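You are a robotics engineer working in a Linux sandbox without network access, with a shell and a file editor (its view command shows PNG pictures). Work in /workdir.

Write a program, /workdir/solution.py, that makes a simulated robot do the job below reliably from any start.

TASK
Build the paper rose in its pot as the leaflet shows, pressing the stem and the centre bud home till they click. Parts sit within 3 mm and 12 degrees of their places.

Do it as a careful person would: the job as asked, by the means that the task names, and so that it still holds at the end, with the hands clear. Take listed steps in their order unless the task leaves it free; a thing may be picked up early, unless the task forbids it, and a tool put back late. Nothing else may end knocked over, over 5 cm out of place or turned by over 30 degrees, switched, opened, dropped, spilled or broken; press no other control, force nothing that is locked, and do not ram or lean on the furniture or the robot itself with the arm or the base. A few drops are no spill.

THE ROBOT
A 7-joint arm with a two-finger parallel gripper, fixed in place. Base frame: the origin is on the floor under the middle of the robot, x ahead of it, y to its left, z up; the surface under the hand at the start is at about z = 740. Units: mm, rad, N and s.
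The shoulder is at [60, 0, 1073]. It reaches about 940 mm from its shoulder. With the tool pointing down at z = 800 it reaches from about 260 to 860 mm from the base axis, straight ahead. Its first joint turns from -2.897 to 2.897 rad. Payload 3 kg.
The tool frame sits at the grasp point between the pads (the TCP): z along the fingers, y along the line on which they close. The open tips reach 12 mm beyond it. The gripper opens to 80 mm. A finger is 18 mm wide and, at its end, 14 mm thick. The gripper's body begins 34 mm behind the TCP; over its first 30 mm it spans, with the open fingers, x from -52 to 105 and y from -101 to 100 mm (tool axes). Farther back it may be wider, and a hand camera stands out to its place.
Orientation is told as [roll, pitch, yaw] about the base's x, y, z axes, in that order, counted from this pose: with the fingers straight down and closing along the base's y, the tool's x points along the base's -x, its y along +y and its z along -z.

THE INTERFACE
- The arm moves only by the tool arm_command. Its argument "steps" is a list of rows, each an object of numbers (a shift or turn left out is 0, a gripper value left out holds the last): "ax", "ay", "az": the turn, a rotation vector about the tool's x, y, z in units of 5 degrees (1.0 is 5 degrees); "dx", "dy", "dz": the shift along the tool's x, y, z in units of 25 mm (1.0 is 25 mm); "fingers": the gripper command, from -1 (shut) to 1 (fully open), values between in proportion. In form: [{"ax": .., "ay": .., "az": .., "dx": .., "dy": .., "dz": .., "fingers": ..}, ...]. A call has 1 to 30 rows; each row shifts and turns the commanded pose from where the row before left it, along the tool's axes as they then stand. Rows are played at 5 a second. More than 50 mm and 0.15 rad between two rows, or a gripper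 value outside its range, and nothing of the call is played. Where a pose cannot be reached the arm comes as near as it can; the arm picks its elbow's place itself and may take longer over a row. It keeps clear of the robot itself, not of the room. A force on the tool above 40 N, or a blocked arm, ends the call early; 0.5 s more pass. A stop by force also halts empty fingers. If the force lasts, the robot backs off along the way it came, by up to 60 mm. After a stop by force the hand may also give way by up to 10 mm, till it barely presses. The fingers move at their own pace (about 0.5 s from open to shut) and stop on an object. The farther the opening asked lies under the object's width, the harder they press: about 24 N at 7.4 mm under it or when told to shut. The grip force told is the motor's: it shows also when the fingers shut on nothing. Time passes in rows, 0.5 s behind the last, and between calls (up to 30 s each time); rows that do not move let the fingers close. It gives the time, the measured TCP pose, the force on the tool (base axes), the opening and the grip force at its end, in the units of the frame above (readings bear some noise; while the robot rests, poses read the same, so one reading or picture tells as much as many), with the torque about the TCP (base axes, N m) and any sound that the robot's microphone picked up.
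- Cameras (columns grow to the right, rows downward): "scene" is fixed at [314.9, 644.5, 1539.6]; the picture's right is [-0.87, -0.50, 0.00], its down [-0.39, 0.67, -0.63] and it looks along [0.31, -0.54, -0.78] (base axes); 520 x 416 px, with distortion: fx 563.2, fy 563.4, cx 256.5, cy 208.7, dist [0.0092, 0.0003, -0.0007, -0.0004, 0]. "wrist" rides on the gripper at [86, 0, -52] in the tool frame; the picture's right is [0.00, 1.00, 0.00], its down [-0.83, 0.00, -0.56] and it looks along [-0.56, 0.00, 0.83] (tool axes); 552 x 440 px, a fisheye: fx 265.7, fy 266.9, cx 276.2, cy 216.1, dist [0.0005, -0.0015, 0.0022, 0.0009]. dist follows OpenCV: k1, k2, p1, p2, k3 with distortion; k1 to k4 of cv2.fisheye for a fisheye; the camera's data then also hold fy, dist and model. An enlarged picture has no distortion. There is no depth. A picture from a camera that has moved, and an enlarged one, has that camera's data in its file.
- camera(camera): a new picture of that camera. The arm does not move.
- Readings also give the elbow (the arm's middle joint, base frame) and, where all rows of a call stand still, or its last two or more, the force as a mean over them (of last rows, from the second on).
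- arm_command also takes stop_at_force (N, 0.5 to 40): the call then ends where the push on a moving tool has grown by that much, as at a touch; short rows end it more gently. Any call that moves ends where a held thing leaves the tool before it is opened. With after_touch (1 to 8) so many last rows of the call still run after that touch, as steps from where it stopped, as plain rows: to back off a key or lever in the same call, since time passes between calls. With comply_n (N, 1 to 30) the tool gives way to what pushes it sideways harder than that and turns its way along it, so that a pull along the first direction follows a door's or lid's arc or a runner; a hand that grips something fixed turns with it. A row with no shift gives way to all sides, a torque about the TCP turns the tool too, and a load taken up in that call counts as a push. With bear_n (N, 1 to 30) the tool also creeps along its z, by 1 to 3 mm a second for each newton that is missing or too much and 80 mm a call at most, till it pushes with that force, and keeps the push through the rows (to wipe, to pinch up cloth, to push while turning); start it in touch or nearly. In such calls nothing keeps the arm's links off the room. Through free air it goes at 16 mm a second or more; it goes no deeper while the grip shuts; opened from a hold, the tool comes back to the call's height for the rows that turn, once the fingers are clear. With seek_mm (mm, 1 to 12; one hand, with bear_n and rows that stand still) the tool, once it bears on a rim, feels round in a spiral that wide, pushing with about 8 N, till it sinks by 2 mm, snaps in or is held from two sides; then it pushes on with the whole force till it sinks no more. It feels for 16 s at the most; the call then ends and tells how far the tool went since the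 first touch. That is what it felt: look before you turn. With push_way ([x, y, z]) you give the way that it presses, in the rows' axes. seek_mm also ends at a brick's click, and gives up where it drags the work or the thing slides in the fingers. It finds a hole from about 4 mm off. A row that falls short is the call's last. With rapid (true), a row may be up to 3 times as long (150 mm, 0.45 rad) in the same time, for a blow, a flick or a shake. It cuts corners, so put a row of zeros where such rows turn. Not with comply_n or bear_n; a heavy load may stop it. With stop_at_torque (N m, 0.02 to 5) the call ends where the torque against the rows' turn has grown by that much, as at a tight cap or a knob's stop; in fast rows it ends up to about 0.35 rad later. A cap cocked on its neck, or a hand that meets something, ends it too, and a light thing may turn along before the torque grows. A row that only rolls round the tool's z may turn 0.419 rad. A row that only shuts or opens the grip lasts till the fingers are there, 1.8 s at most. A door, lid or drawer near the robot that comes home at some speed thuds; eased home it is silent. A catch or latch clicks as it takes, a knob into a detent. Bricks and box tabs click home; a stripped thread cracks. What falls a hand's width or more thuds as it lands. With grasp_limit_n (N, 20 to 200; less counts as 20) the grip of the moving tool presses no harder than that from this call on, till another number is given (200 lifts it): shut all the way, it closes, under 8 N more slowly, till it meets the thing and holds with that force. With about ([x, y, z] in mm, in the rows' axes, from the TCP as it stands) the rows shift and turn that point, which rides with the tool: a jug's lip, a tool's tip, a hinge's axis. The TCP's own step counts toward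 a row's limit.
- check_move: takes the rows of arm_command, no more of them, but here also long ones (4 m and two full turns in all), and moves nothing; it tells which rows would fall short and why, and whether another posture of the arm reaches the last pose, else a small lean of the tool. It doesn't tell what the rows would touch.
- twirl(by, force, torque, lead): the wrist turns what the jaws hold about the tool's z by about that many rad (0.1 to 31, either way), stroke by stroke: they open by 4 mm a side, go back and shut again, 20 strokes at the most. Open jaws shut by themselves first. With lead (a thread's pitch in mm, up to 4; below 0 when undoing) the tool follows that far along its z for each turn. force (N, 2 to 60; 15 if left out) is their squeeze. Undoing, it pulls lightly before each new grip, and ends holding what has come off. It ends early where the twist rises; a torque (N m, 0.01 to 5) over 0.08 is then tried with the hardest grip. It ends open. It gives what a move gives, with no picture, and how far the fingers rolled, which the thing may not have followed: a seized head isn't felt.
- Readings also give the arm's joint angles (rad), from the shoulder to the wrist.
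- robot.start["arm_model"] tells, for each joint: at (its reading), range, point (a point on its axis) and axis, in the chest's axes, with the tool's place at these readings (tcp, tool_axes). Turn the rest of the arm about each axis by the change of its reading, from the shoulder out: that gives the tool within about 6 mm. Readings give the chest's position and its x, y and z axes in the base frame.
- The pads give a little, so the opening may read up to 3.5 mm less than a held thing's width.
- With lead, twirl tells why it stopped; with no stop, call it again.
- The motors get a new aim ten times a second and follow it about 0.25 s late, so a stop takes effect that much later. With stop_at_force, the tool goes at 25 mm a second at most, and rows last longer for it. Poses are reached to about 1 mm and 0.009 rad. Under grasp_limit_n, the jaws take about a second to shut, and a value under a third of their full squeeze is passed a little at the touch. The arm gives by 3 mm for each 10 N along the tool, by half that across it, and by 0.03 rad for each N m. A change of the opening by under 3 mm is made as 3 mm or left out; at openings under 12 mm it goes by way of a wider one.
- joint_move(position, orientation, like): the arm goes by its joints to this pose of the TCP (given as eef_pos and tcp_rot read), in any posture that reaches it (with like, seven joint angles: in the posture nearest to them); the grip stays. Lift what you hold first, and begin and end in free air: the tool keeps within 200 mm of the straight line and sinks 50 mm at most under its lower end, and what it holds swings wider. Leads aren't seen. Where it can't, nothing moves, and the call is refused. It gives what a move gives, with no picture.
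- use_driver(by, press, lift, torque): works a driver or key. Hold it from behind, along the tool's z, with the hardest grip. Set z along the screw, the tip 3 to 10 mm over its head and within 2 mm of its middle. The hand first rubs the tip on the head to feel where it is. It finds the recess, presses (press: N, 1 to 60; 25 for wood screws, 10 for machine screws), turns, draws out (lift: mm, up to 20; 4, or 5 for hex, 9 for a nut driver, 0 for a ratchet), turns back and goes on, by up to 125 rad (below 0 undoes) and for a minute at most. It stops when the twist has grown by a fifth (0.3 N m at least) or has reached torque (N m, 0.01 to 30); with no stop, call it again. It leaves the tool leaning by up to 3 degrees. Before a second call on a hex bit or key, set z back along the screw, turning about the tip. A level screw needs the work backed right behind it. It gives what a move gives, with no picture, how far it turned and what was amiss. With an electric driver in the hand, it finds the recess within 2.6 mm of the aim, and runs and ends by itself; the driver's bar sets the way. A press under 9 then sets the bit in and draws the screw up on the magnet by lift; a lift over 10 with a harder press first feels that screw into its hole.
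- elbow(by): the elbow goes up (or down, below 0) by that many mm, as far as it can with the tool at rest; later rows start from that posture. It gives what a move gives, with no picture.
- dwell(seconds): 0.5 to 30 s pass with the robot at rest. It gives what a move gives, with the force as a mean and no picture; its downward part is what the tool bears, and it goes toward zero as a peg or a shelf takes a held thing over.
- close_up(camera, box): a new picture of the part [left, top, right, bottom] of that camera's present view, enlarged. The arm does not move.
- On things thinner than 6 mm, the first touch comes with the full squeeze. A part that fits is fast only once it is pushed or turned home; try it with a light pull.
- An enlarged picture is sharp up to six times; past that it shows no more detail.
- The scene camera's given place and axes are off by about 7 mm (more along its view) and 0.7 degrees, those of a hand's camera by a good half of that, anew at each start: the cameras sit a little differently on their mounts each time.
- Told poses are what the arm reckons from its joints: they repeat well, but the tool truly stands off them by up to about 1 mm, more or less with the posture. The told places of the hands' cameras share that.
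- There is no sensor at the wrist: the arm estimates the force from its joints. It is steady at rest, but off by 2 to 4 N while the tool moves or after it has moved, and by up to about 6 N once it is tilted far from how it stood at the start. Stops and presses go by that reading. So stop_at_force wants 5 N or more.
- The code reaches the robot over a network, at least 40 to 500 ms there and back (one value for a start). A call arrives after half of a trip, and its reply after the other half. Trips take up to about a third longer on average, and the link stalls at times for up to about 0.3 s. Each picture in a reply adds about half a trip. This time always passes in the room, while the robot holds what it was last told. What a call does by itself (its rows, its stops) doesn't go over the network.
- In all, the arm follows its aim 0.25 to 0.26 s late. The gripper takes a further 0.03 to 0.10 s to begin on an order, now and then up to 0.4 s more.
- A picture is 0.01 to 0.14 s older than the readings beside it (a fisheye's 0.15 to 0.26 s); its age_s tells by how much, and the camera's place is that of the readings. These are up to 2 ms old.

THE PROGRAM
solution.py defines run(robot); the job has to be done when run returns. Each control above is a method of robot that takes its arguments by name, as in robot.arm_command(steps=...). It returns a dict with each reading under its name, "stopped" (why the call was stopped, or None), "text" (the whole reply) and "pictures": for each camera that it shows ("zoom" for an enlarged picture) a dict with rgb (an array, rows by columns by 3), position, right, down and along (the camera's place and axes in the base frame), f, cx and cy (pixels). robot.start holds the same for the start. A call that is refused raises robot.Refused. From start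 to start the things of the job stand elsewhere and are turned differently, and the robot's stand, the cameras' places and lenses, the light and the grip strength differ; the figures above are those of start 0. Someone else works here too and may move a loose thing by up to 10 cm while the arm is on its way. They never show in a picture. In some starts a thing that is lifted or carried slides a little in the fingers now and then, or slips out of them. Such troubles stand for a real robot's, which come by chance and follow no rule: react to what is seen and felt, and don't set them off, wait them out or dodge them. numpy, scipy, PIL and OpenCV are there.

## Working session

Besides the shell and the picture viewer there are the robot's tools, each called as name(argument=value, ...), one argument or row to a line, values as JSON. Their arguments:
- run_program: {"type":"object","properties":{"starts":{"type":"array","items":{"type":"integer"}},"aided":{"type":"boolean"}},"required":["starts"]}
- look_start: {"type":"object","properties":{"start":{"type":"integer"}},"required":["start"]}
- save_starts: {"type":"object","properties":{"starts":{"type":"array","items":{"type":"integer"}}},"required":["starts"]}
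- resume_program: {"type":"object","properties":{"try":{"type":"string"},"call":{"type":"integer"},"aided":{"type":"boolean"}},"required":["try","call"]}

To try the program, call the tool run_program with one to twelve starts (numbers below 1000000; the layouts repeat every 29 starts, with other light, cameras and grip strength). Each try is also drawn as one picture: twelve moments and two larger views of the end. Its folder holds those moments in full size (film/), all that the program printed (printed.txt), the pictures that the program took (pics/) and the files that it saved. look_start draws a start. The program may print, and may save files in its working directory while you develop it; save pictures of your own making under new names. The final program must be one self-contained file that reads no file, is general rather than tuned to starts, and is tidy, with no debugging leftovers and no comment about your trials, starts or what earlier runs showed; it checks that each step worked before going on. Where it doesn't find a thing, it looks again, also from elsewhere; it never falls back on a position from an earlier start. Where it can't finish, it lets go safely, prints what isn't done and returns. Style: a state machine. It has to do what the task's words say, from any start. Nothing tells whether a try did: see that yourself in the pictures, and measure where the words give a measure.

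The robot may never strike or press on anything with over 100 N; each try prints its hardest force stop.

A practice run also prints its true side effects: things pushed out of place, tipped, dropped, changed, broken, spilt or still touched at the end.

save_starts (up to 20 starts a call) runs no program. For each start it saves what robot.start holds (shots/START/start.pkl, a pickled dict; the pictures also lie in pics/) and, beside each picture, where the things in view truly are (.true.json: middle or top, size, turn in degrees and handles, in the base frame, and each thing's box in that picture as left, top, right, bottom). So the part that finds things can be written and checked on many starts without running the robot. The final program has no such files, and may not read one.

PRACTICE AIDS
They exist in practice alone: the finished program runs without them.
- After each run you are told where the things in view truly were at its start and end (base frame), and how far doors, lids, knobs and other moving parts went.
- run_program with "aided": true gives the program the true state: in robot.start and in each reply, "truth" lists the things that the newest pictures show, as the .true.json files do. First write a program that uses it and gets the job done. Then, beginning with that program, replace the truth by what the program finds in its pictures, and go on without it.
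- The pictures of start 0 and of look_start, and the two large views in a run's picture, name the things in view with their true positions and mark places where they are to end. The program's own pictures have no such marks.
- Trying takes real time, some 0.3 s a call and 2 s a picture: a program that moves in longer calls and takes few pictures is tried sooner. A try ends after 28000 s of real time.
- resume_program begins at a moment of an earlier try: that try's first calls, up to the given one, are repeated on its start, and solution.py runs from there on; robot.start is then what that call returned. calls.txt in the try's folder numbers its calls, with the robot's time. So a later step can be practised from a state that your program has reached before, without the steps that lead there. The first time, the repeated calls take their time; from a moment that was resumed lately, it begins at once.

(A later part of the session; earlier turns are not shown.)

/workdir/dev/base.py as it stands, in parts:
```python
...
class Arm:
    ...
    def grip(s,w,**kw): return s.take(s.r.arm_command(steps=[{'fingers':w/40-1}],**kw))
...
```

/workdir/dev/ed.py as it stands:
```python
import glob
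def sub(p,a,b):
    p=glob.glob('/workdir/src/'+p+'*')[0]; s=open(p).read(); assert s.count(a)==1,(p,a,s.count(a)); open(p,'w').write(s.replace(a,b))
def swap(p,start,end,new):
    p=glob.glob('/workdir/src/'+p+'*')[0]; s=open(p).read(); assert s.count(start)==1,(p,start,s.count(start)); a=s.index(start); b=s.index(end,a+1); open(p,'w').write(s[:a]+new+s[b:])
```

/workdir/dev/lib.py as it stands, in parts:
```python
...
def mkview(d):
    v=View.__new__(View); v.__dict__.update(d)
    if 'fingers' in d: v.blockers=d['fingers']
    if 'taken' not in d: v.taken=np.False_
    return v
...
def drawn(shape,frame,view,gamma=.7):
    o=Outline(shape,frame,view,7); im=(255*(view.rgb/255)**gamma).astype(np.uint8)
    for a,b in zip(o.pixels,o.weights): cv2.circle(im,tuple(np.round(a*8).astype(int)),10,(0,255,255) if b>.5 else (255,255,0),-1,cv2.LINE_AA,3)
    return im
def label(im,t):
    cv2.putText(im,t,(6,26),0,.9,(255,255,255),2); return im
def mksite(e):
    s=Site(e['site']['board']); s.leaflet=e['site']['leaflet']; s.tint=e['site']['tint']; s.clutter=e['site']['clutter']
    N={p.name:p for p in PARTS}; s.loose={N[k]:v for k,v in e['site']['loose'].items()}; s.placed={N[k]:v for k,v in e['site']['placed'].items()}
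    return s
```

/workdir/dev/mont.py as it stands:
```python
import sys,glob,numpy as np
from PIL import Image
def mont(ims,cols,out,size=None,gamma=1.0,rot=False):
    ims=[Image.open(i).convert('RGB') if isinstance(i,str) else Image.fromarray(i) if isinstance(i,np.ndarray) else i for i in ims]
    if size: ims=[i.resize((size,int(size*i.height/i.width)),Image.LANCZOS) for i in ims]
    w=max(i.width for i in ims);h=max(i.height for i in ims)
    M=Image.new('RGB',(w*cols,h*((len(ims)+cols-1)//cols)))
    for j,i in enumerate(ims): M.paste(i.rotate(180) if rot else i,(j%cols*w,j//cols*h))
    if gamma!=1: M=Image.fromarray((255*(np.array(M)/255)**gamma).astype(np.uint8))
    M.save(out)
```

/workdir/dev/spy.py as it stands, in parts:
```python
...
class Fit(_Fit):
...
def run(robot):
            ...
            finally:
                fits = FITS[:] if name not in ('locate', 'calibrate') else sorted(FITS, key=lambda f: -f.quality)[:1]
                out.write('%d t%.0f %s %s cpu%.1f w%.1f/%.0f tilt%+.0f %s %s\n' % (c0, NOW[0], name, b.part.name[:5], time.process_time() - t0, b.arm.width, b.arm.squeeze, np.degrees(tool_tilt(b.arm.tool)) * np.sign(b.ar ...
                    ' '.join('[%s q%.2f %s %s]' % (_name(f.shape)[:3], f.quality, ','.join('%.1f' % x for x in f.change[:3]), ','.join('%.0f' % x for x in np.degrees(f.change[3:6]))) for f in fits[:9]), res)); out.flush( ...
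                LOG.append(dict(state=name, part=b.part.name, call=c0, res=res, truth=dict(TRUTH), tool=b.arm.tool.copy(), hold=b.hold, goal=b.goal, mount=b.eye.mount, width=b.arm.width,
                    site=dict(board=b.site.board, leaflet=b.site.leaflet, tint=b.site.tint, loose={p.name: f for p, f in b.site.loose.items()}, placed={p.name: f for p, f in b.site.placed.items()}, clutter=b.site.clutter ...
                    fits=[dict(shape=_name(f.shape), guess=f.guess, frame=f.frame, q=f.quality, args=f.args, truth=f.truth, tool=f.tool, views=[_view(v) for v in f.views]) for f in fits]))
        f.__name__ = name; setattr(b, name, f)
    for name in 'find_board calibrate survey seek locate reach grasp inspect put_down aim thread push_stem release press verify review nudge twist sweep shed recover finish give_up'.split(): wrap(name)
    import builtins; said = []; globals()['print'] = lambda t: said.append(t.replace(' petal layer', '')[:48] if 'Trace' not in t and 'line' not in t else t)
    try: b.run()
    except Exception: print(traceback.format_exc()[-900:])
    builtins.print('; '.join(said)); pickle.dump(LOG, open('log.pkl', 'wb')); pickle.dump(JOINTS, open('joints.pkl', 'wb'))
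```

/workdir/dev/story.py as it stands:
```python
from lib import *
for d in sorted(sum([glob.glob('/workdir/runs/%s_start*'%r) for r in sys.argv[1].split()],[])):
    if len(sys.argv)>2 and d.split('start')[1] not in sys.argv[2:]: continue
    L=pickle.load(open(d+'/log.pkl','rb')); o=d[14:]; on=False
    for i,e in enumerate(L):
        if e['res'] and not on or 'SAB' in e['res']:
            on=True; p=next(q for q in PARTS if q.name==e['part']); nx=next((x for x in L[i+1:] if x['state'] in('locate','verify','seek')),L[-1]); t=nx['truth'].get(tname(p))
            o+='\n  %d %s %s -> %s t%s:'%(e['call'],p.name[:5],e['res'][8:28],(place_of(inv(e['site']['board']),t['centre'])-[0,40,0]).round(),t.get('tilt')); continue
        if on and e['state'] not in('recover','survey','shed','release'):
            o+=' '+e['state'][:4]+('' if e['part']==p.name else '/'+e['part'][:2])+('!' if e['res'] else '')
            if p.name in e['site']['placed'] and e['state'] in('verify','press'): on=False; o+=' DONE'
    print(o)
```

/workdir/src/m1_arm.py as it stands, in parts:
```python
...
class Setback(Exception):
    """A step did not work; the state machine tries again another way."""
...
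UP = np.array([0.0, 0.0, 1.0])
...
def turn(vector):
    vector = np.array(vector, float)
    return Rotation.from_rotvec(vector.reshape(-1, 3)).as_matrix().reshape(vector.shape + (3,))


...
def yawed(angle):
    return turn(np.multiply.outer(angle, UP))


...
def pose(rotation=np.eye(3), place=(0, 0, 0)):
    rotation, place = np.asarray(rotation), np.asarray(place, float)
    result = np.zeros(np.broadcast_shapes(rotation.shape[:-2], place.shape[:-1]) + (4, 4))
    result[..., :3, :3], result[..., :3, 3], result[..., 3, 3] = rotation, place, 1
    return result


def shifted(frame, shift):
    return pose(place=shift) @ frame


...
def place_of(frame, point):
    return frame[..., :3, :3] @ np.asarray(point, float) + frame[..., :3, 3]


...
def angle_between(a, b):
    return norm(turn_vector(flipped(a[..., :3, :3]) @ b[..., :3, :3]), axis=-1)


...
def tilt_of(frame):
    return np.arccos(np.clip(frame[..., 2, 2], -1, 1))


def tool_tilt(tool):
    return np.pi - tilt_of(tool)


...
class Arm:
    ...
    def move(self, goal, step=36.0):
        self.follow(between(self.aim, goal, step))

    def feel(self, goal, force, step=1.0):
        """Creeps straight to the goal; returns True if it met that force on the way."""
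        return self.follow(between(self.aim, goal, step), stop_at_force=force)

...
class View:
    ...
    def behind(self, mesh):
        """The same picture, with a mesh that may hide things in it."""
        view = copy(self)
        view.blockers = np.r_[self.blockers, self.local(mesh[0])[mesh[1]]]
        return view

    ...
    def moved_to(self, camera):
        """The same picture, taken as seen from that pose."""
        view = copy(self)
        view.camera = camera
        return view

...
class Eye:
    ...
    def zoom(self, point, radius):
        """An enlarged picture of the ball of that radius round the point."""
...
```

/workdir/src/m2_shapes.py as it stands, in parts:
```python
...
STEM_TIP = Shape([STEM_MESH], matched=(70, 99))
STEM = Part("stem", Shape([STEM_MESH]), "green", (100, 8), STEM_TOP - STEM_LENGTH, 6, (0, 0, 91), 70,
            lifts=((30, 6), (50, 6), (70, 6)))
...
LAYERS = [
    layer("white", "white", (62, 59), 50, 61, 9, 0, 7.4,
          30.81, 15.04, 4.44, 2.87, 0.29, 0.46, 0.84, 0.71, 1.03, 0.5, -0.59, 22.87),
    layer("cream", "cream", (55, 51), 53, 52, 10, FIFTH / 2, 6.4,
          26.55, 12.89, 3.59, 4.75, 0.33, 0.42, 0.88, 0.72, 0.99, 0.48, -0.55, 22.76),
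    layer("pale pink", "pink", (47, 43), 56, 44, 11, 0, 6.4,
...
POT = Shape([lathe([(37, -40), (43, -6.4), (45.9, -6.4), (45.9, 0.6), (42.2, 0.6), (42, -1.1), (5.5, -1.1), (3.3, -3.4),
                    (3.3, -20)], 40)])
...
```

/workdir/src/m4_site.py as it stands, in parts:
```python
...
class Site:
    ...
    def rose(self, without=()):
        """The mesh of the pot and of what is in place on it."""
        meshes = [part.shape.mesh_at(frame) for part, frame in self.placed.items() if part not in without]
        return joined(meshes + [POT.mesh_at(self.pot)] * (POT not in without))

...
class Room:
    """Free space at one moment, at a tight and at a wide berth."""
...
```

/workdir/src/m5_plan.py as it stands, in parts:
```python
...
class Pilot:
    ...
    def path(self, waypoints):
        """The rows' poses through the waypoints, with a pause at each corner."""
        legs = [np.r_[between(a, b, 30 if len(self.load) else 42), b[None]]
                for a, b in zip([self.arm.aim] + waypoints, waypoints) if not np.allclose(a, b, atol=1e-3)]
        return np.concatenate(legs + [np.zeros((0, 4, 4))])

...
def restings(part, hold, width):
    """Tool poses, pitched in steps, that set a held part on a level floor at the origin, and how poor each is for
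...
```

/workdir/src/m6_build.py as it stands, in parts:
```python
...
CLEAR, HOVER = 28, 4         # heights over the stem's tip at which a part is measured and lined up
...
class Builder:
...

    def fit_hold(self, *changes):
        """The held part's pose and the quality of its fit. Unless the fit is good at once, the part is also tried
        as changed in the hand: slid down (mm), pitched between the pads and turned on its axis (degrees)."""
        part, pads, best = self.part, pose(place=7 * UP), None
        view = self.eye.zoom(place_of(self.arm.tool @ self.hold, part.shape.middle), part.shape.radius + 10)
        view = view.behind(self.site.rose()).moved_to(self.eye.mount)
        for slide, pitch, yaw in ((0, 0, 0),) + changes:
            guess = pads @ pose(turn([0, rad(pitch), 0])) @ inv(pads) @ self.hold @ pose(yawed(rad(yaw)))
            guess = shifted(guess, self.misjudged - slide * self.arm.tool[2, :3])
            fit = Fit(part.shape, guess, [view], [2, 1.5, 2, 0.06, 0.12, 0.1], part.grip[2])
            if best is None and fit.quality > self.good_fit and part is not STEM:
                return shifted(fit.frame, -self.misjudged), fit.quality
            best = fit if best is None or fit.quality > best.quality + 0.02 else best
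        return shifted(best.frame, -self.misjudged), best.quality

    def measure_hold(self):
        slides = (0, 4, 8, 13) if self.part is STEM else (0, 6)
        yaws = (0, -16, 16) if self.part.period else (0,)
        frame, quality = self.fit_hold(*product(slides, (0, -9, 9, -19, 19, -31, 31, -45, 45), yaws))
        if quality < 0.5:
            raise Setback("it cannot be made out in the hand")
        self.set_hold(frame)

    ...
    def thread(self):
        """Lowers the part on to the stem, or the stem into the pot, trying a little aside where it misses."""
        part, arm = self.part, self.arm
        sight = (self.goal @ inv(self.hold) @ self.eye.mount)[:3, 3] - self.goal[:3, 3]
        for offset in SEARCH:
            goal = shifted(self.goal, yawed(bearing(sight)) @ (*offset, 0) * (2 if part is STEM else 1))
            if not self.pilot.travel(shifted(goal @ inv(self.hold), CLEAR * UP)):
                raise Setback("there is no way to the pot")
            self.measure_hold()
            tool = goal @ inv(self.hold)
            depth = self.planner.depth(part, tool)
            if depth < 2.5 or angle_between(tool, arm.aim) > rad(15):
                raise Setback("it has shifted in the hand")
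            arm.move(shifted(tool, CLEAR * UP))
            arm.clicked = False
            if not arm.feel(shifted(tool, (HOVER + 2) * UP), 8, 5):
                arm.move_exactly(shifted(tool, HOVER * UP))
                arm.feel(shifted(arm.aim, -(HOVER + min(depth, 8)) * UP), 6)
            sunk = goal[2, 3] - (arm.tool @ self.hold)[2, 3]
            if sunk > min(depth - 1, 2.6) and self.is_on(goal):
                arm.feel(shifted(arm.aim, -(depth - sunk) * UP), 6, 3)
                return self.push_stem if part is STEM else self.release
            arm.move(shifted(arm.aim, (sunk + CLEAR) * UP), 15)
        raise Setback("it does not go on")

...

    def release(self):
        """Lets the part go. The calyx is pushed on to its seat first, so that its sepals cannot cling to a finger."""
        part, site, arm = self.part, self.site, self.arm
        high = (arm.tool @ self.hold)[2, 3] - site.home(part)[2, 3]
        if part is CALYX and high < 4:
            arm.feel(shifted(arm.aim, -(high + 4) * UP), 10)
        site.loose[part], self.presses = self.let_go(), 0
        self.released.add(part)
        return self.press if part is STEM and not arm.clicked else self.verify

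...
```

```bash
cd /workdir/dev; python story.py 045 | cut -c1-300; grep -v "feel" ../runs/045_start2/trace.txt | sed -n 1,30p | cut -c1-200; echo; grep -v feel ../runs/045_start21/trace.txt | sed -n 38,60p | cut -c1-170
```

```text
045_start10
  290 white SAB [ 6. 69.] -> [-6. 66. 16.] t22: loca! seek loca! find cali loca! loca! seek loca! find cali loca! loca! seek loca! find cali loca veri/le veri/ca loca! loca! seek loca! find cali loca! loca! seek loca! find cali loca! loca! seek loca! find cali loca! loca! seek loca! give fini
045_start2
  61 stem a move ended early:  -> [-103.   30.   49.] t0: loca reac gras insp aim thre push pres veri! loca! find cali loca reac swee loca reac swee loca reac swee loca reac swee loca reac swee loca! veri! seek loca! find cali loca reac swee loca reac swee loca reac swee loca reac swee loca reac swe
045_start21
  270 white SAB [27. 75.] -> [-87.   6.  21.] t159: loca! seek loca! find cali loca veri/le veri/ca loca reac gras insp aim put_! insp aim put_! insp aim put_! put_! insp aim put_! insp aim put_! put_! insp aim put_! insp aim put_! give!
045_start7
  265 white SAB [43. 63.] -> [43. 65. 11.] t0: loca veri/le veri/ca loca reac gras insp aim thre veri DONE
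  405 cream SAB [ 0. 77.] -> [ 0. 78. 11.] t0: loca veri/wh loca reac swee loca reac gras insp aim thre veri DONE
  565 pale  SAB [47. 66.] -> [46. 67. 11.] t0: loca veri/wh veri/cr loca reac gras insp aim thre veri DONE
  768 red p a move ended early:  -> [213.  38.  12.] t61: loca reac gras insp aim thre veri DONE
0 t13 find_board stem cpu1.6 w79.9/0 tilt+15  
14 t33 calibrate stem cpu9.5 w79.9/0 tilt+0 [pot q0.62 4.1,1.5,-0.0 0,0,-0] 
36 t53 survey stem cpu1.2 w79.9/0 tilt+0  
48 t60 locate stem cpu0.5 w79.9/0 tilt-15 [tip q0.96 0.1,0.3,-0.9 0,0,0] 
56 t67 reach stem cpu3.1 w13.9/0 tilt-5 [ste q0.84 -0.2,-1.5,-0.5 0,-0,-0] 
      call 73 {} z884.6 ['stopped in row 3: the held thing left the tool; the commanded pose is now the measured one']
61 t80 grasp stem cpu0.2 w0.3/0 tilt-5 [ste q0.75 -0.3,1.3,0.6 1,-2,0] SETBACK a move ended early: stopped in row 3: the held thing left the tool; the commanded pose is now the measured one
73 t82 recover stem cpu0.1 w0.3/0 tilt-5  
75 t96 survey stem cpu1.3 w79.9/0 tilt+15  
88 t104 locate stem cpu0.6 w79.9/0 tilt-15 [tip q0.93 0.3,0.2,-1.0 0,-0,-0] 
97 t115 reach stem cpu3.0 w14.9/0 tilt-5 [ste q0.81 -0.3,-1.5,-0.5 0,-0,-1] 
103 t128 grasp stem cpu0.1 w5.3/21 tilt-5 [ste q0.77 -0.2,0.8,0.8 0,-2,0] 
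115 t129 inspect stem cpu3.4 w5.3/21 tilt-5 [ste q0.84 -0.7,1.0,0.5 0,1,1] [ste q0.84 -0.7,1.0,0.5 0,1,1] [ste q0.87 -0.4,0.9,-0.2 0,7,0] [ste q0.65 -0.4,1.2,0.7 1,2,0] [ste q0.75 -0.0,0.9,-1.4 0,10,-
117 t140 aim stem cpu1.3 w5.3/20 tilt-2 [pot q0.73 -0.0,-0.0,-0.1 0,0,0] 
125 t157 thread stem cpu3.9 w5.3/20 tilt-2 [ste q0.89 -0.7,0.1,-0.3 -0,-0,0] [ste q0.89 -0.7,0.1,-0.3 -0,-0,0] [ste q0.87 -0.0,0.1,0.2 -0,9,0] [ste q0.71 -0.5,0.3,0.7 1,-1,0] [ste q0.72 0.3,0.3,-0.4 0
137 t159 push_stem stem cpu0.0 w5.3/21 tilt-2  
138 t162 release stem cpu0.1 w14.5/0 tilt-2  
140 t172 press stem cpu0.1 w0.0/17 tilt-0  
147 t177 verify stem cpu1.3 w0.0/16 tilt-0 [tip q0.30 0.5,0.5,-0.3 0,0,0] [tip q0.27 -0.4,-0.8,-2.3 0,0,0] [tip q0.22 -3.7,-0.7,-1.8 -0,0,0] [tip q0.14 -3.0,0.7,0.2 0,0,-0] SETBACK it is not to be see
155 t179 recover stem cpu0.1 w0.0/16 tilt-0  
156 t191 survey stem cpu1.2 w79.9/0 tilt+15  
169 t199 locate stem cpu0.6 w79.9/0 tilt-15 [tip q0.06 -1.6,1.4,-0.0 0,0,0] SETBACK it is not where it was expected
178 t200 recover stem cpu0.1 w79.9/0 tilt-15  
179 t210 find_board stem cpu1.5 w79.9/0 tilt+15  
192 t231 calibrate stem cpu7.9 w79.9/0 tilt-0 [pot q0.62 2.9,3.0,-0.0 0,0,0] 
214 t248 survey stem cpu1.3 w79.9/0 tilt+0  
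226 t262 locate stem cpu1.4 w79.9/0 tilt+15 [ste q0.81 -0.4,-0.6,2.1 1,1,0] 
237 t262 reach stem cpu1.9 w79.9/0 tilt+15  
237 t298 sweep stem cpu14.8 w79.9/0 tilt-10  
246 t310 survey stem cpu1.4 w79.9/0 tilt+15  

284 t372 survey white cpu1.3 w79.9/0 tilt+15  
297 t383 locate white cpu9.7 w79.9/0 tilt+0 [whi q0.34 -1.3,0.2,-0.8 7,-3,5] SETBACK it is not where it was expected
307 t394 recover white cpu0.1 w79.9/0 tilt+0  
308 t405 survey white cpu1.1 w79.9/0 tilt+15  
320 t414 seek white cpu0.6 w79.9/0 tilt+0  
329 t420 locate white cpu18.2 w79.9/0 tilt+0 [whi q0.27 3.0,-2.8,-3.2 -7,1,1] SETBACK it is not where it was expected
337 t439 recover white cpu0.1 w79.9/0 tilt+0  
338 t452 find_board white cpu1.3 w79.9/0 tilt+8  
351 t474 calibrate white cpu10.6 w79.9/0 tilt+0 [pot q0.65 2.9,-1.3,-0.0 0,-0,0] 
372 t495 survey white cpu1.1 w79.9/0 tilt+8  
384 t504 locate white cpu9.5 w79.9/0 tilt-0 [whi q0.62 -1.4,-2.7,-1.8 8,-3,-0] 
393 t519 verify leaf  cpu4.1 w79.9/0 tilt-0 [lea q0.89 -0.0,-0.6,-1.0 -0,0,0] [lea q0.88 -0.0,-0.6,-1.0 -0,0,-12] [lea q0.04 0.2,0.1,0.6 -0,1,1] [lea q0.04 0.2,-0.2,-0.5 
401 t528 verify calyx cpu2.5 w79.9/0 tilt-0 [cal q0.81 0.1,-0.5,-0.8 0,0,-2] [cal q0.80 0.1,-0.5,-0.8 0,0,-14] [cal q0.33 0.2,-0.4,-0.5 1,0,4] [cal q0.36 0.3,-0.3,-1.1 1,
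409 t536 locate white cpu9.0 w79.9/0 tilt-0 [whi q0.61 -1.2,-2.9,-1.8 9,-3,-0] 
417 t562 reach white cpu3.3 w68.7/0 tilt-23 [whi q0.71 1.0,1.5,-1.3 0,-1,2] 
429 t575 grasp white cpu0.3 w56.4/8 tilt-23 [whi q0.68 -1.7,0.8,1.5 0,-1,0] 
441 t576 inspect white cpu0.3 w56.4/8 tilt-23 [whi q0.64 -0.8,0.3,1.1 1,-0,1] 
443 t576 aim white cpu0.1 w56.4/8 tilt-23  
443 t576 put_down white cpu5.7 w56.4/8 tilt-23  SETBACK there is no spot to put it down
443 t584 recover white cpu0.1 w56.4/7 tilt-23  
444 t585 inspect white cpu0.3 w56.4/8 tilt-23 [whi q0.65 -0.1,0.0,0.1 0,0,-0] 
446 t585 aim white cpu0.1 w56.4/8 tilt-23  
446 t585 put_down white cpu5.7 w56.4/8 tilt-23  SETBACK there is no spot to put it down
```

```bash
cd /workdir/dev; sed -n 10,26p ../runs/045_start2/trace.txt | cut -c1-700; cat > x1.py <<'E'
from lib import *
d='/workdir/runs/045_start2'
J=pickle.load(open(d+'/joints.pkl','rb')); L=pickle.load(open(d+'/log.pkl','rb'))
for c,j,p,r,w,f,t in J:
    if 105<=c<=150: print(c,np.round(p,1),np.round(r,2),w,f,t.get('rose stem'))
ims=[]
for e in L:
    if 103<=e['call']<=147:
        for f in e['fits'][:1]+e['fits'][-1:]*(e['state']=='thread'):
            sh={'stem':STEM.shape,'tip':STEM_TIP,'pot':POT}[f['shape']]
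            v=mkview(f['views'][0]); ims.append(label(drawn(sh,f['frame'],v),'%s %.2f'%(e['state'],f['q'])))
        print(e['state'], None if e['hold'] is None else e['hold'][:3].round(2), None if e['goal'] is None else e['goal'][:3,3].round(1))
ims=[cv2.resize(i,(440,440)) for i in ims]; ims+= [ims[0]*0]*(-len(ims)%3)
cv2.imwrite('/tmp/m.png',np.vstack([np.hstack(ims[i:i+3]) for i in range(0,len(ims),3)])[...,::-1])
E
python x1.py
```

```text
88 t104 locate stem cpu0.6 w79.9/0 tilt-15 [tip q0.93 0.3,0.2,-1.0 0,-0,-0] 
97 t115 reach stem cpu3.0 w14.9/0 tilt-5 [ste q0.81 -0.3,-1.5,-0.5 0,-0,-1] 
103 t128 grasp stem cpu0.1 w5.3/21 tilt-5 [ste q0.77 -0.2,0.8,0.8 0,-2,0] 
115 t129 inspect stem cpu3.4 w5.3/21 tilt-5 [ste q0.84 -0.7,1.0,0.5 0,1,1] [ste q0.84 -0.7,1.0,0.5 0,1,1] [ste q0.87 -0.4,0.9,-0.2 0,7,0] [ste q0.65 -0.4,1.2,0.7 1,2,0] [ste q0.75 -0.0,0.9,-1.4 0,10,-0] [ste q0.49 -0.2,0.8,0.6 -0,-2,0] [ste q0.69 0.3,1.3,0.0 0,7,0] [ste q0.51 -0.1,0.9,1.0 -0,-5,0] [ste q0.00 0.4,0.7,0.6 0,1,0] 
117 t140 aim stem cpu1.3 w5.3/20 tilt-2 [pot q0.73 -0.0,-0.0,-0.1 0,0,0] 
      feel False [ 0.2 -0.1  5.2]
      feel False [-0.5 -0.2 -5.8]
      feel True [-1.1  0.2 -6.1]
125 t157 thread stem cpu3.9 w5.3/20 tilt-2 [ste q0.89 -0.7,0.1,-0.3 -0,-0,0] [ste q0.89 -0.7,0.1,-0.3 -0,-0,0] [ste q0.87 -0.0,0.1,0.2 -0,9,0] [ste q0.71 -0.5,0.3,0.7 1,-1,0] [ste q0.72 0.3,0.3,-0.4 0,5,-0] [ste q0.78 -1.9,0.2,-0.2 1,-13,1] [ste q0.74 -0.0,0.4,-0.1 0,2,1] [ste q0.43 0.2,0.2,0.7 0,1,0] [ste q0.00 0.0,0.0,0.0 0,0,0] 
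      feel False [-3.1  0.1 -6.5]
137 t159 push_stem stem cpu0.0 w5.3/21 tilt-2  
138 t162 release stem cpu0.1 w14.5/0 tilt-2  
140 t172 press stem cpu0.1 w0.0/17 tilt-0  
147 t177 verify stem cpu1.3 w0.0/16 tilt-0 [tip q0.30 0.5,0.5,-0.3 0,0,0] [tip q0.27 -0.4,-0.8,-2.3 0,0,0] [tip q0.22 -3.7,-0.7,-1.8 -0,0,0] [tip q0.14 -3.0,0.7,0.2 0,0,-0] SETBACK it is not to be seen in its place
155 t179 recover stem cpu0.1 w0.0/16 tilt-0  
156 t191 survey stem cpu1.2 w79.9/0 tilt+15  
169 t199 locate stem cpu0.6 w79.9/0 tilt-15 [tip q0.06 -1.6,1.4,-0.0 0,0,0] SETBACK it is not where it was expected
105 [382.7 728.2 862.7] [ 0.   -0.09  1.57] 14.9 [0.6, -0.6, 0.7] ([383.0, 730.0, 798.0], -46.0)
106 [382.  728.6 861.5] [ 0.   -0.09  1.57] 14.9 [0.4, -0.4, 0.4] ([383.0, 730.0, 798.0], -46.0)
107 [382.  728.6 861.8] [ 0.   -0.09  1.57] 14.9 [0.3, -0.4, 0.6] ([383.0, 730.0, 798.0], -46.0)
108 [382.4 727.  862.9] [ 0.   -0.09  1.57] 14.9 [0.8, 0.3, 1.3] ([383.0, 730.0, 798.0], -46.0)
109 [382.3 727.  862.8] [ 0.   -0.09  1.57] 14.9 [0.6, 0.4, 1.3] ([383.0, 730.0, 798.0], -46.0)
110 [381.8 728.6 862.3] [ 0.   -0.09  1.57] 14.9 [1.3, -0.9, 1.2] ([383.0, 730.0, 798.0], -46.0)
111 [382.5 730.7 840.5] [ 0.   -0.09  1.57] 14.9 [0.5, 0.0, -1.0] ([383.0, 730.0, 798.0], -46.0)
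112 [382.4 729.6 840. ] [ 0.   -0.09  1.57] 5.3 [1.0, 0.3, -0.6] ([383.0, 730.0, 798.0], -45.0)
113 [382.5 729.6 840. ] [ 0.   -0.09  1.57] 5.3 [1.0, 0.3, -0.5] ([383.0, 730.0, 798.0], -45.0)
115 [381.9 730.  884.4] [ 0.   -0.09  1.57] 5.3 [0.5, 0.4, 0.9] ([382.0, 730.0, 842.0], -45.0)
116 [382.3 730.1 884.9] [ 0.   -0.09  1.57] 5.3 [0.5, 0.4, 0.9] ([383.0, 730.0, 843.0], -45.0)
119 [380.7 684.9 934.2] [ 0.   -0.04  0.96] 5.3 [-0.2, 0.1, -0.1] ([380.0, 683.0, 892.0], -80.0)
120 [380.9 684.8 934. ] [ 0.   -0.04  0.96] 5.3 [-0.1, 0.2, -0.2] ([380.0, 683.0, 892.0], -80.0)
123 [496.7 601.7 933.2] [ 0.   -0.04  0.96] 5.3 [-0.9, -0.1, 0.1] ([496.0, 600.0, 891.0], -80.0)
124 [496.7 601.8 933.3] [ 0.   -0.04  0.96] 5.3 [-0.6, -0.1, 0.0] ([496.0, 600.0, 891.0], -80.0)
127 [435.5 635.  922.7] [ 0.   -0.04  0.96] 5.3 [-0.6, -0.3, -0.1] ([434.0, 633.0, 881.0], -80.0)
128 [435.5 635.  922.7] [ 0.   -0.04  0.96] 5.3 [-0.5, -0.3, -0.3] ([434.0, 633.0, 881.0], -80.0)
130 [435.5 635.  922.7] [ 0.   -0.04  0.96] 5.3 [-0.4, -0.3, -0.2] ([434.0, 633.0, 881.0], -80.0)
131 [436.2 634.6 900.8] [ 0.   -0.04  0.96] 5.3 [0.6, -0.9, 1.9] ([435.0, 633.0, 859.0], -80.0)
132 [435.9 634.7 898.8] [ 0.   -0.04  0.96] 5.3 [1.2, -0.6, 2.2] ([435.0, 633.0, 857.0], -80.0)
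133 [435.9 634.8 899. ] [ 0.   -0.04  0.96] 5.3 [1.2, -0.5, 2.0] ([435.0, 633.0, 857.0], -80.0)
134 [436.5 635.3 889.8] [ 0.   -0.04  0.96] 5.3 [-0.3, -1.6, 6.7] ([435.0, 633.0, 848.0], -80.0)
135 [436.6 635.4 889.8] [ 0.   -0.04  0.96] 5.3 [-0.5, -1.4, 6.7] ([435.0, 633.0, 848.0], -80.0)
137 [437.2 635.8 889.5] [ 0.   -0.04  0.96] 5.3 [-0.1, -0.5, 2.1] ([435.0, 633.0, 848.0], -80.0)
138 [438.  637.  889.1] [ 0.   -0.04  0.96] 5.3 [-0.3, -1.7, 16.1] ([436.0, 633.0, 848.0], -80.0)
139 [437.9 636.9 889.2] [ 0.   -0.04  0.96] 14.5 [-0.9, -2.3, 1.2] ([484.0, 711.0, 758.0], -21.0)
140 [436.4 635.4 909.4] [ 0.   -0.03  0.96] 14.5 [-0.2, 0.3, -0.6] ([484.0, 711.0, 758.0], -21.0)
141 [436.2 635.6 909.7] [ 0.   -0.03  0.96] 0.0 [0.3, 0.5, -0.2] ([484.0, 711.0, 758.0], -21.0)
143 [434.1 635.1 914.9] [-0.   -0.    0.97] 0.0 [0.4, 0.1, -0.7] ([484.0, 711.0, 758.0], -21.0)
144 [434.4 635.3 901.1] [ 0.   -0.    0.97] 0.0 [0.4, 0.4, 0.4] ([484.0, 711.0, 758.0], -21.0)
145 [434.5 635.5 876.7] [-0.   -0.    0.97] 0.0 [1.5, -0.7, 0.8] ([484.0, 711.0, 758.0], -21.0)
146 [434.6 635.4 882.2] [-0.   -0.    0.97] 0.0 [0.8, -0.8, 0.0] ([484.0, 711.0, 758.0], -21.0)
147 [434.4 635.1 914.4] [-0.   -0.    0.97] 0.0 [0.2, 0.3, -0.5] ([484.0, 711.0, 758.0], -21.0)
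149 [492.4 639.5 939.6] [ 0.   -0.    0.97] 0.0 [-1.2, 0.6, 0.3] ([484.0, 711.0, 758.0], -21.0)
150 [492.2 639.6 939.6] [-0.   -0.    0.97] 0.0 [-1.0, 0.8, 0.3] ([484.0, 711.0, 758.0], -21.0)
grasp [[ 0.71 -0.7  -0.08  6.62]
 [-0.7  -0.71  0.    0.2 ]
 [-0.06  0.05 -1.   91.22]] None
inspect [[ 0.71 -0.7  -0.03  4.18]
 [-0.7  -0.72  0.    1.03]
 [-0.02  0.02 -1.   99.99]] None
aim [[ 0.71 -0.7  -0.03  4.18]
 [-0.7  -0.72  0.    1.03]
 [-0.02  0.02 -1.   99.99]] [435.2 635.9 795.9]
thread [[ 0.72 -0.7  -0.03  3.45]
 [-0.7  -0.72  0.    1.22]
 [-0.02  0.02 -1.   99.65]] [435.2 635.9 795.9]
push_stem [[ 0.72 -0.7  -0.03  3.45]
 [-0.7  -0.72  0.    1.22]
 [-0.02  0.02 -1.   99.65]] [435.2 635.9 795.9]
release None [435.2 635.9 795.9]
press None [435.2 635.9 795.9]
verify None [435.2 635.9 795.9]
```

View /tmp/m.png

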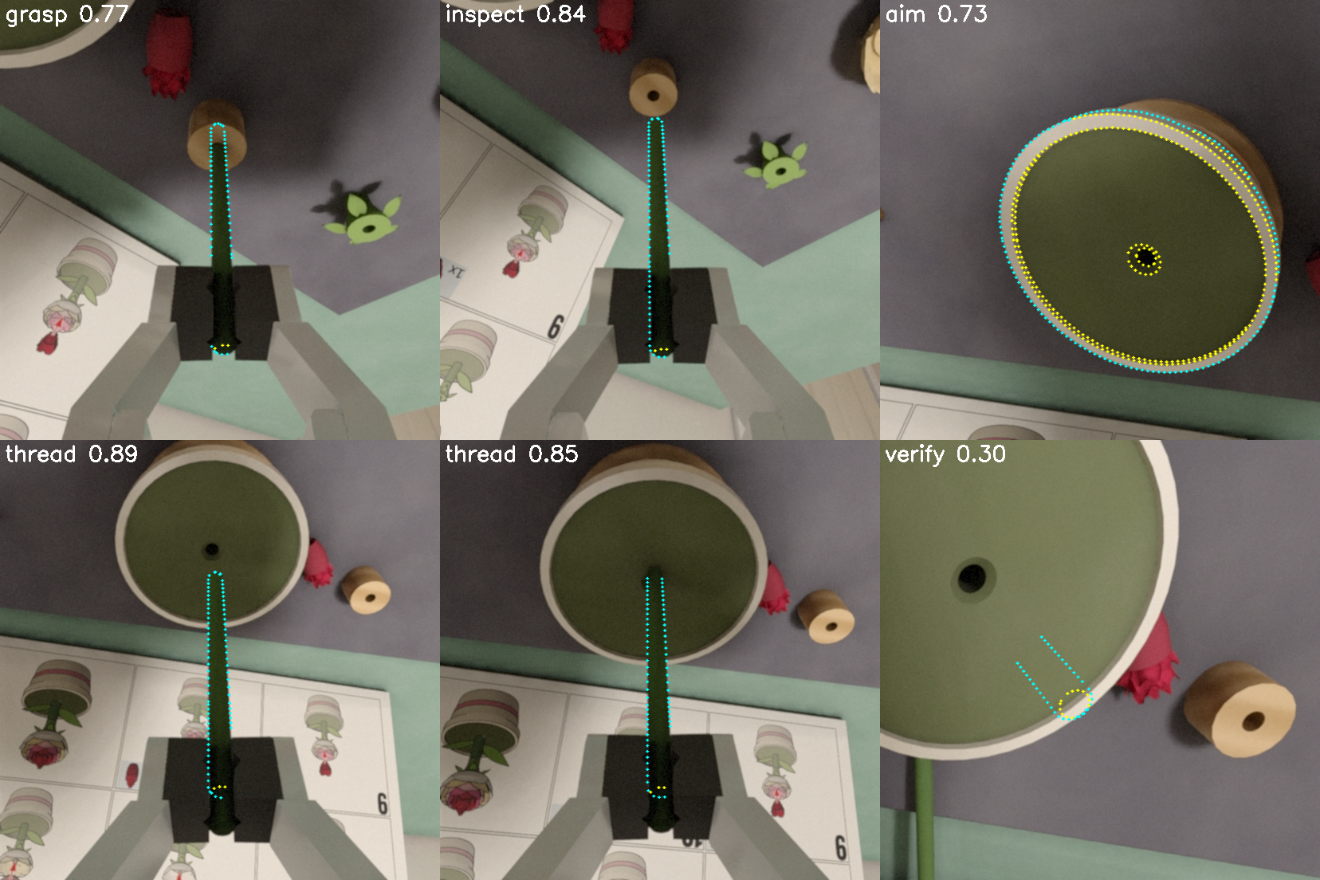

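```bash
cd /workdir/dev; cat > x1.py <<'E'
from lib import *
out=[]
for d in sorted(glob.glob('/workdir/runs/0[34]*_start*')):
    if not os.path.exists(d+'/log.pkl') or int(d[14:17])<32: continue
    L=pickle.load(open(d+'/log.pkl','rb'))
    for i,e in enumerate(L):
        if e['part']=='stem' and e['state'] in('inspect','thread') and e['fits'] and 'rose stem' in e['truth']:
            fs=[f for f in e['fits'] if f['shape']=='stem']
            first=[f for f in fs if np.array_equal(f['tool'],fs[0]['tool'])]
            best=first[0]
            for f in first:
                if f['q']>best['q']+.02: best=f
            t=first[0]['truth']['rose stem']; tool=first[0]['tool']
            def err(f): return (place_of(tool@f['frame'],STEM.shape.middle)-t['centre'])
            out.append(dict(run=d[14:],state=e['state'],view=first[0]['views'][0],guess=first[0]['guess'],tool=tool,truth=t,mount=e['mount']))
            if norm(err(best))>2.5 or norm(err(first[0]))>2.5: print(d[14:],e['state'],'tilt%.0f'%np.degrees(tool_tilt(tool)),'first %.2f'%first[0]['q'],err(first[0]).round(),'best %.2f'%best['q'],err(best).round())
print(len(out)); pickle.dump(out,open('stems.pkl','wb'))
E
python x1.py
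```

```text
032_start24 inspect tilt10 first 0.96 [ 0.  3. -1.] best 0.96 [ 0.  3. -1.]
032_start24 thread tilt10 first 0.96 [ 1.  3. -2.] best 0.96 [ 1.  3. -2.]
033_start29 inspect tilt5 first 0.97 [-1.  2. -1.] best 0.97 [-1.  2. -1.]
033_start29 thread tilt5 first 0.97 [-0.  2. -1.] best 0.97 [-0.  2. -1.]
035_start29 thread tilt1 first 0.98 [ 0.  2. -2.] best 0.98 [ 0.  2. -2.]
037_start29 thread tilt1 first 0.99 [ 1.  2. -2.] best 0.99 [ 1.  2. -2.]
039_start51 thread tilt0 first 0.97 [ 2. -0. -2.] best 0.97 [ 2. -0. -2.]
040_start63 thread tilt0 first 0.97 [ 2.  0. -2.] best 0.97 [ 2.  0. -2.]
040_start68 thread tilt0 first 0.98 [ 1.  2. -2.] best 0.98 [ 1.  2. -2.]
040_start70 inspect tilt10 first 0.87 [ 1.  1. -2.] best 0.89 [ 2.  2. -4.]
040_start70 thread tilt9 first 0.96 [ 2.  1. -5.] best 0.96 [ 2.  1. -5.]
043_start24 inspect tilt10 first 0.96 [ 0.  3. -1.] best 0.96 [ 0.  3. -1.]
043_start24 thread tilt11 first 0.97 [ 1.  3. -2.] best 0.97 [ 1.  3. -2.]
044_start2 inspect tilt5 first 0.91 [-1.  1. -2.] best 0.94 [-1.  3. -9.]
044_start2 inspect tilt20 first 0.98 [-0.  0. -3.] best 0.98 [-0.  0. -3.]
044_start2 inspect tilt69 first 0.95 [-1.  4. -1.] best 0.95 [-1.  4. -1.]
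044_start2 inspect tilt5 first 0.98 [-0. -1. -3.] best 0.98 [-0. -1. -3.]
044_start2 thread tilt84 first 0.92 [-2.  4. -1.] best 0.92 [-2.  4. -1.]
044_start2 inspect tilt87 first 0.92 [-1.  4. -0.] best 0.92 [-1.  4. -0.]
044_start2 thread tilt88 first 0.86 [-2.  5. -0.] best 0.91 [-2.  5. -1.]
045_start2 inspect tilt5 first 0.84 [-2.  2. -2.] best 0.92 [ -2.   3. -10.]
045_start2 thread tilt2 first 0.89 [  1.   4. -10.] best 0.89 [  1.   4. -10.]
164
```

```bash
cd /workdir/dev; cat > x1.py <<'E'
from lib import *
for d in ['040_start70','044_start2','045_start2']:
    L=pickle.load(open('/workdir/runs/'+d+'/log.pkl','rb'))
    for i,e in enumerate(L):
        if e['part']=='stem' and e['state'] in('inspect',) and e['fits'] and 'rose stem' in e['truth']:
            fs=e['fits']; t=fs[0]['truth']['rose stem']; tool=fs[0]['tool']
            print(d,[(([0]+[0]*9+[4]*9+[8]*9+[13]*9)[k],round(f['q'],2),int(round((place_of(tool@f['frame'],STEM.shape.middle)-t['centre'])[2]))) for k,f in enumerate(fs) if f['q']>fs[0]['q']-.01])
E
python x1.py | sed 's/np.float64//g'
```

```text
040_start70 [(0, (0.87), -2), (0, (0.87), -2), (4, (0.89), -4), (8, (0.88), -10), (8, (0.9), -9), (13, (0.87), -14), (13, (0.91), -13)]
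044_start2 [(0, (0.91), -2), (0, (0.91), -2), (0, (0.92), -1), (4, (0.92), -6), (8, (0.94), -9), (8, (0.92), -10)]
044_start2 [(0, (0.98), -3), (0, (0.98), -3), (0, (0.99), -3)]
044_start2 [(0, (0.95), -1), (0, (0.95), -1), (0, (0.95), -1), (0, (0.96), -1), (0, (0.97), -1), (4, (0.95), -3)]
044_start2 [(0, (0.98), -3), (0, (0.98), -3), (0, (0.98), -3)]
044_start2 [(0, (0.92), 0), (0, (0.92), 0), (0, (0.92), -1)]
045_start2 [(0, (0.84), -2), (0, (0.84), -2), (0, (0.87), -1), (4, (0.84), -6), (4, (0.85), -5), (8, (0.88), -10), (8, (0.92), -10), (13, (0.94), -14), (13, (0.92), -15)]
```

```bash
cd /workdir/dev; cat > x1.py <<'E'
from ed import *
swap('m6','    def fit_hold(self','    def measure_hold','''    def fit_hold(self, *changes):
        """The held part's pose and the quality of its fit. Unless the fit is good at once, the part is also tried
        as changed in the hand: slid down (mm), pitched between the pads and turned on its axis (degrees).
        The stem looks much the same after a slide, so that takes more to be believed."""
        part, pads, best, best_merit = self.part, pose(place=7 * UP), None, -np.inf
        view = self.eye.zoom(place_of(self.arm.tool @ self.hold, part.shape.middle), part.shape.radius + 10)
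        view = view.behind(self.site.rose()).moved_to(self.eye.mount)
        for slide, pitch, yaw in ((0, 0, 0),) + changes:
            guess = pads @ pose(turn([0, rad(pitch), 0])) @ inv(pads) @ self.hold @ pose(yawed(rad(yaw)))
            guess = shifted(guess, self.misjudged - slide * self.arm.tool[2, :3])
            fit = Fit(part.shape, guess, [view], [2, 1.5, 2, 0.06, 0.12, 0.1], part.grip[2])
            if best is None and fit.quality > self.good_fit and part is not STEM:
                return shifted(fit.frame, -self.misjudged), fit.quality
            merit = fit.quality - 0.012 * slide * (part is STEM)
            if merit > best_merit + 0.02:
                best, best_merit = fit, merit
        return shifted(best.frame, -self.misjudged), best.quality

''')
swap('m6','            sunk = goal[2, 3] - (arm.tool @ self.hold)[2, 3]\n            if sunk > min','    def release(self)','''            if self.sunk(self.hold) > min(depth - 1, 2.6) and self.is_on():
                arm.feel(shifted(arm.aim, (self.sunk(self.hold) - depth) * UP), 6, 3)
                if part is not STEM or self.is_planted():
                    return self.release
            arm.move(shifted(arm.aim, (self.sunk(self.hold) + CLEAR) * UP), 15)
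        raise Setback("it does not go on")

    def sunk(self, hold):
        """How far the part is past the mouth if it is held like that."""
        return (self.goal - self.arm.tool @ hold)[2, 3]

    def is_on(self):
        """Whether the part has sunk with the hand, rather than given way in the fingers."""
        frame, quality = self.fit_hold()
        return quality < 0.45 or (self.sunk(frame) > 1.5 and angle_between(frame, self.hold) < rad(6))

    def is_planted(self):
        """Pushes the stem on towards its click; tells whether it is deep enough in the pot to be let go."""
        if not self.arm.clicked:
            self.arm.feel(shifted(self.arm.aim, -10 * UP), 20)
        return self.arm.clicked or self.sunk(self.hold) > 14

''')
E
python x1.py; sed -i 's/ thread push_stem / thread /' spy.py; cat > x1.py <<'E'
from lib import *
d='/workdir/runs/045_start21'
L=pickle.load(open(d+'/log.pkl','rb'))
e=[x for x in L if x['state']=='put_down'][0]; site=mksite(e); part=LAYERS[0]
print(e['hold'].round(2), e['width'], np.degrees(tilt_of(e['tool']@e['hold'])))
tools,cost=restings(part,e['hold'],e['width']); print(cost.round(), np.degrees(tilt_of(tools@e['hold'])).round())
room=Room(site); im=np.clip(room.bare*3+30,0,255).astype(np.uint8)[::-1]; cv2.imwrite('/tmp/m.png',cv2.resize(im,None,fx=1.5,fy=1.5))
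E
python x1.py
```

```text
[[-0.52  0.56  0.65 -9.27]
 [-0.74 -0.67 -0.01  0.66]
 [ 0.43 -0.48  0.76 -4.25]
 [ 0.    0.    0.    1.  ]] 56.4 158.6478280523805
[ inf  inf  inf  inf  inf 670. 631. 597. 564. 530. 496. 463. 429. 396. 364. 331. 298. 266. 233. 200. 167. 136. 130. 123. 117.] [160. 165. 170. 175. 179. 175. 170. 165. 160. 155. 150. 145. 140. 135. 130. 125. 120. 115. 110. 105. 100.  95.  90.  85.  80.]
```

View /tmp/m.png

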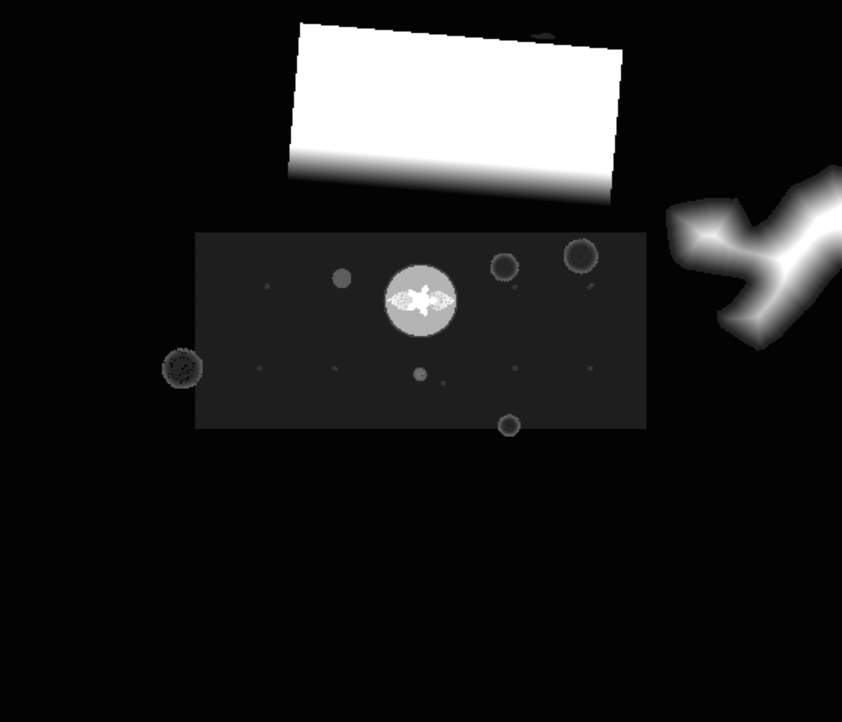

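```bash
cd /workdir/dev; sed -n 1,14p t_top.py | cut -c1-260; sed -n 56,100p ../runs/045_start21/trace.txt | grep -v "recover\|inspect\| aim " | cut -c1-200 | head -30
```

```text
from t_zone import *
def topcase(k):
    r=np.random.default_rng(k)
    while True:
        n=r.choice(list(S)); part=[CALYX,CALYX,CALYX,SPRIG,BUD,*LAYERS][r.integers(10)]
        for _ in range(30):
            s=mksite(S[n][part.name]); s.loose.pop(part,None)
            R=yawed(r.uniform(0,7))@turn([0,rad(r.choice(TILT.get(part.name,[0]))),0])@yawed(rad(36) if part is CALYX else rad(90) if part is SPRIG else 0)
            xy=yawed(r.uniform(0,7))[:,0]*r.uniform(12,36); F=s.pot@pose(R,xy-R@part.shape.middle)
            F=shifted(F,(s.pot[2,3]-1.1-carried(F,part.shape.corners)[:,2].min())*UP)
            from scipy.spatial import cKDTree
            rose=np.concatenate([carried(f,p.shape.points) for p,f in s.placed.items()])
            if cKDTree(rose).query(carried(F,part.shape.points))[0].min()>1.2 and norm((carried(F,part.shape.points)-s.pot[:3,3])[:,:2],axis=1).min()>6.5: return n,s,part,F
def nearcase(k):
338 t452 find_board white cpu1.3 w79.9/0 tilt+8  
351 t474 calibrate white cpu10.6 w79.9/0 tilt+0 [pot q0.65 2.9,-1.3,-0.0 0,-0,0] 
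372 t495 survey white cpu1.1 w79.9/0 tilt+8  
384 t504 locate white cpu9.5 w79.9/0 tilt-0 [whi q0.62 -1.4,-2.7,-1.8 8,-3,-0] 
393 t519 verify leaf  cpu4.1 w79.9/0 tilt-0 [lea q0.89 -0.0,-0.6,-1.0 -0,0,0] [lea q0.88 -0.0,-0.6,-1.0 -0,0,-12] [lea q0.04 0.2,0.1,0.6 -0,1,1] [lea q0.04 0.2,-0.2,-0.5 0,1,2] [lea q0.06 0.5,0.4,1.8 
401 t528 verify calyx cpu2.5 w79.9/0 tilt-0 [cal q0.81 0.1,-0.5,-0.8 0,0,-2] [cal q0.80 0.1,-0.5,-0.8 0,0,-14] [cal q0.33 0.2,-0.4,-0.5 1,0,4] [cal q0.36 0.3,-0.3,-1.1 1,-0,2] [cal q0.36 0.3,-0.4,-1.0
409 t536 locate white cpu9.0 w79.9/0 tilt-0 [whi q0.61 -1.2,-2.9,-1.8 9,-3,-0] 
417 t562 reach white cpu3.3 w68.7/0 tilt-23 [whi q0.71 1.0,1.5,-1.3 0,-1,2] 
429 t575 grasp white cpu0.3 w56.4/8 tilt-23 [whi q0.68 -1.7,0.8,1.5 0,-1,0] 
443 t576 put_down white cpu5.7 w56.4/8 tilt-23  SETBACK there is no spot to put it down
446 t585 put_down white cpu5.7 w56.4/8 tilt-23  SETBACK there is no spot to put it down
449 t593 put_down white cpu6.0 w56.4/7 tilt-23  SETBACK there is no spot to put it down
450 t601 put_down white cpu5.5 w56.4/8 tilt-23  SETBACK there is no spot to put it down
454 t610 put_down white cpu5.7 w56.4/8 tilt-23  SETBACK there is no spot to put it down
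457 t618 put_down white cpu6.2 w56.4/7 tilt-23  SETBACK there is no spot to put it down
458 t626 put_down white cpu5.7 w56.4/7 tilt-23  SETBACK there is no spot to put it down
462 t635 put_down white cpu6.0 w56.4/7 tilt-23  SETBACK there is no spot to put it down
465 t644 put_down white cpu5.8 w56.4/8 tilt-23  SETBACK there is no spot to put it down
      call 466 {} z1056.4 ['out of reach, approached as far as the arm can: row 1 (row 1: joint 7 at its end (1 is at the shoulder); short']
      call 468 {} z1063.6 ['out of reach, approached as far as the arm can: row 1 (row 1: joint 7 at its end (1 is at the shoulder); short']
      call 470 {} z1070.5 ['out of reach, approached as far as the arm can: row 1 (row 1: joint 7 at its end (1 is at the shoulder); short']
```

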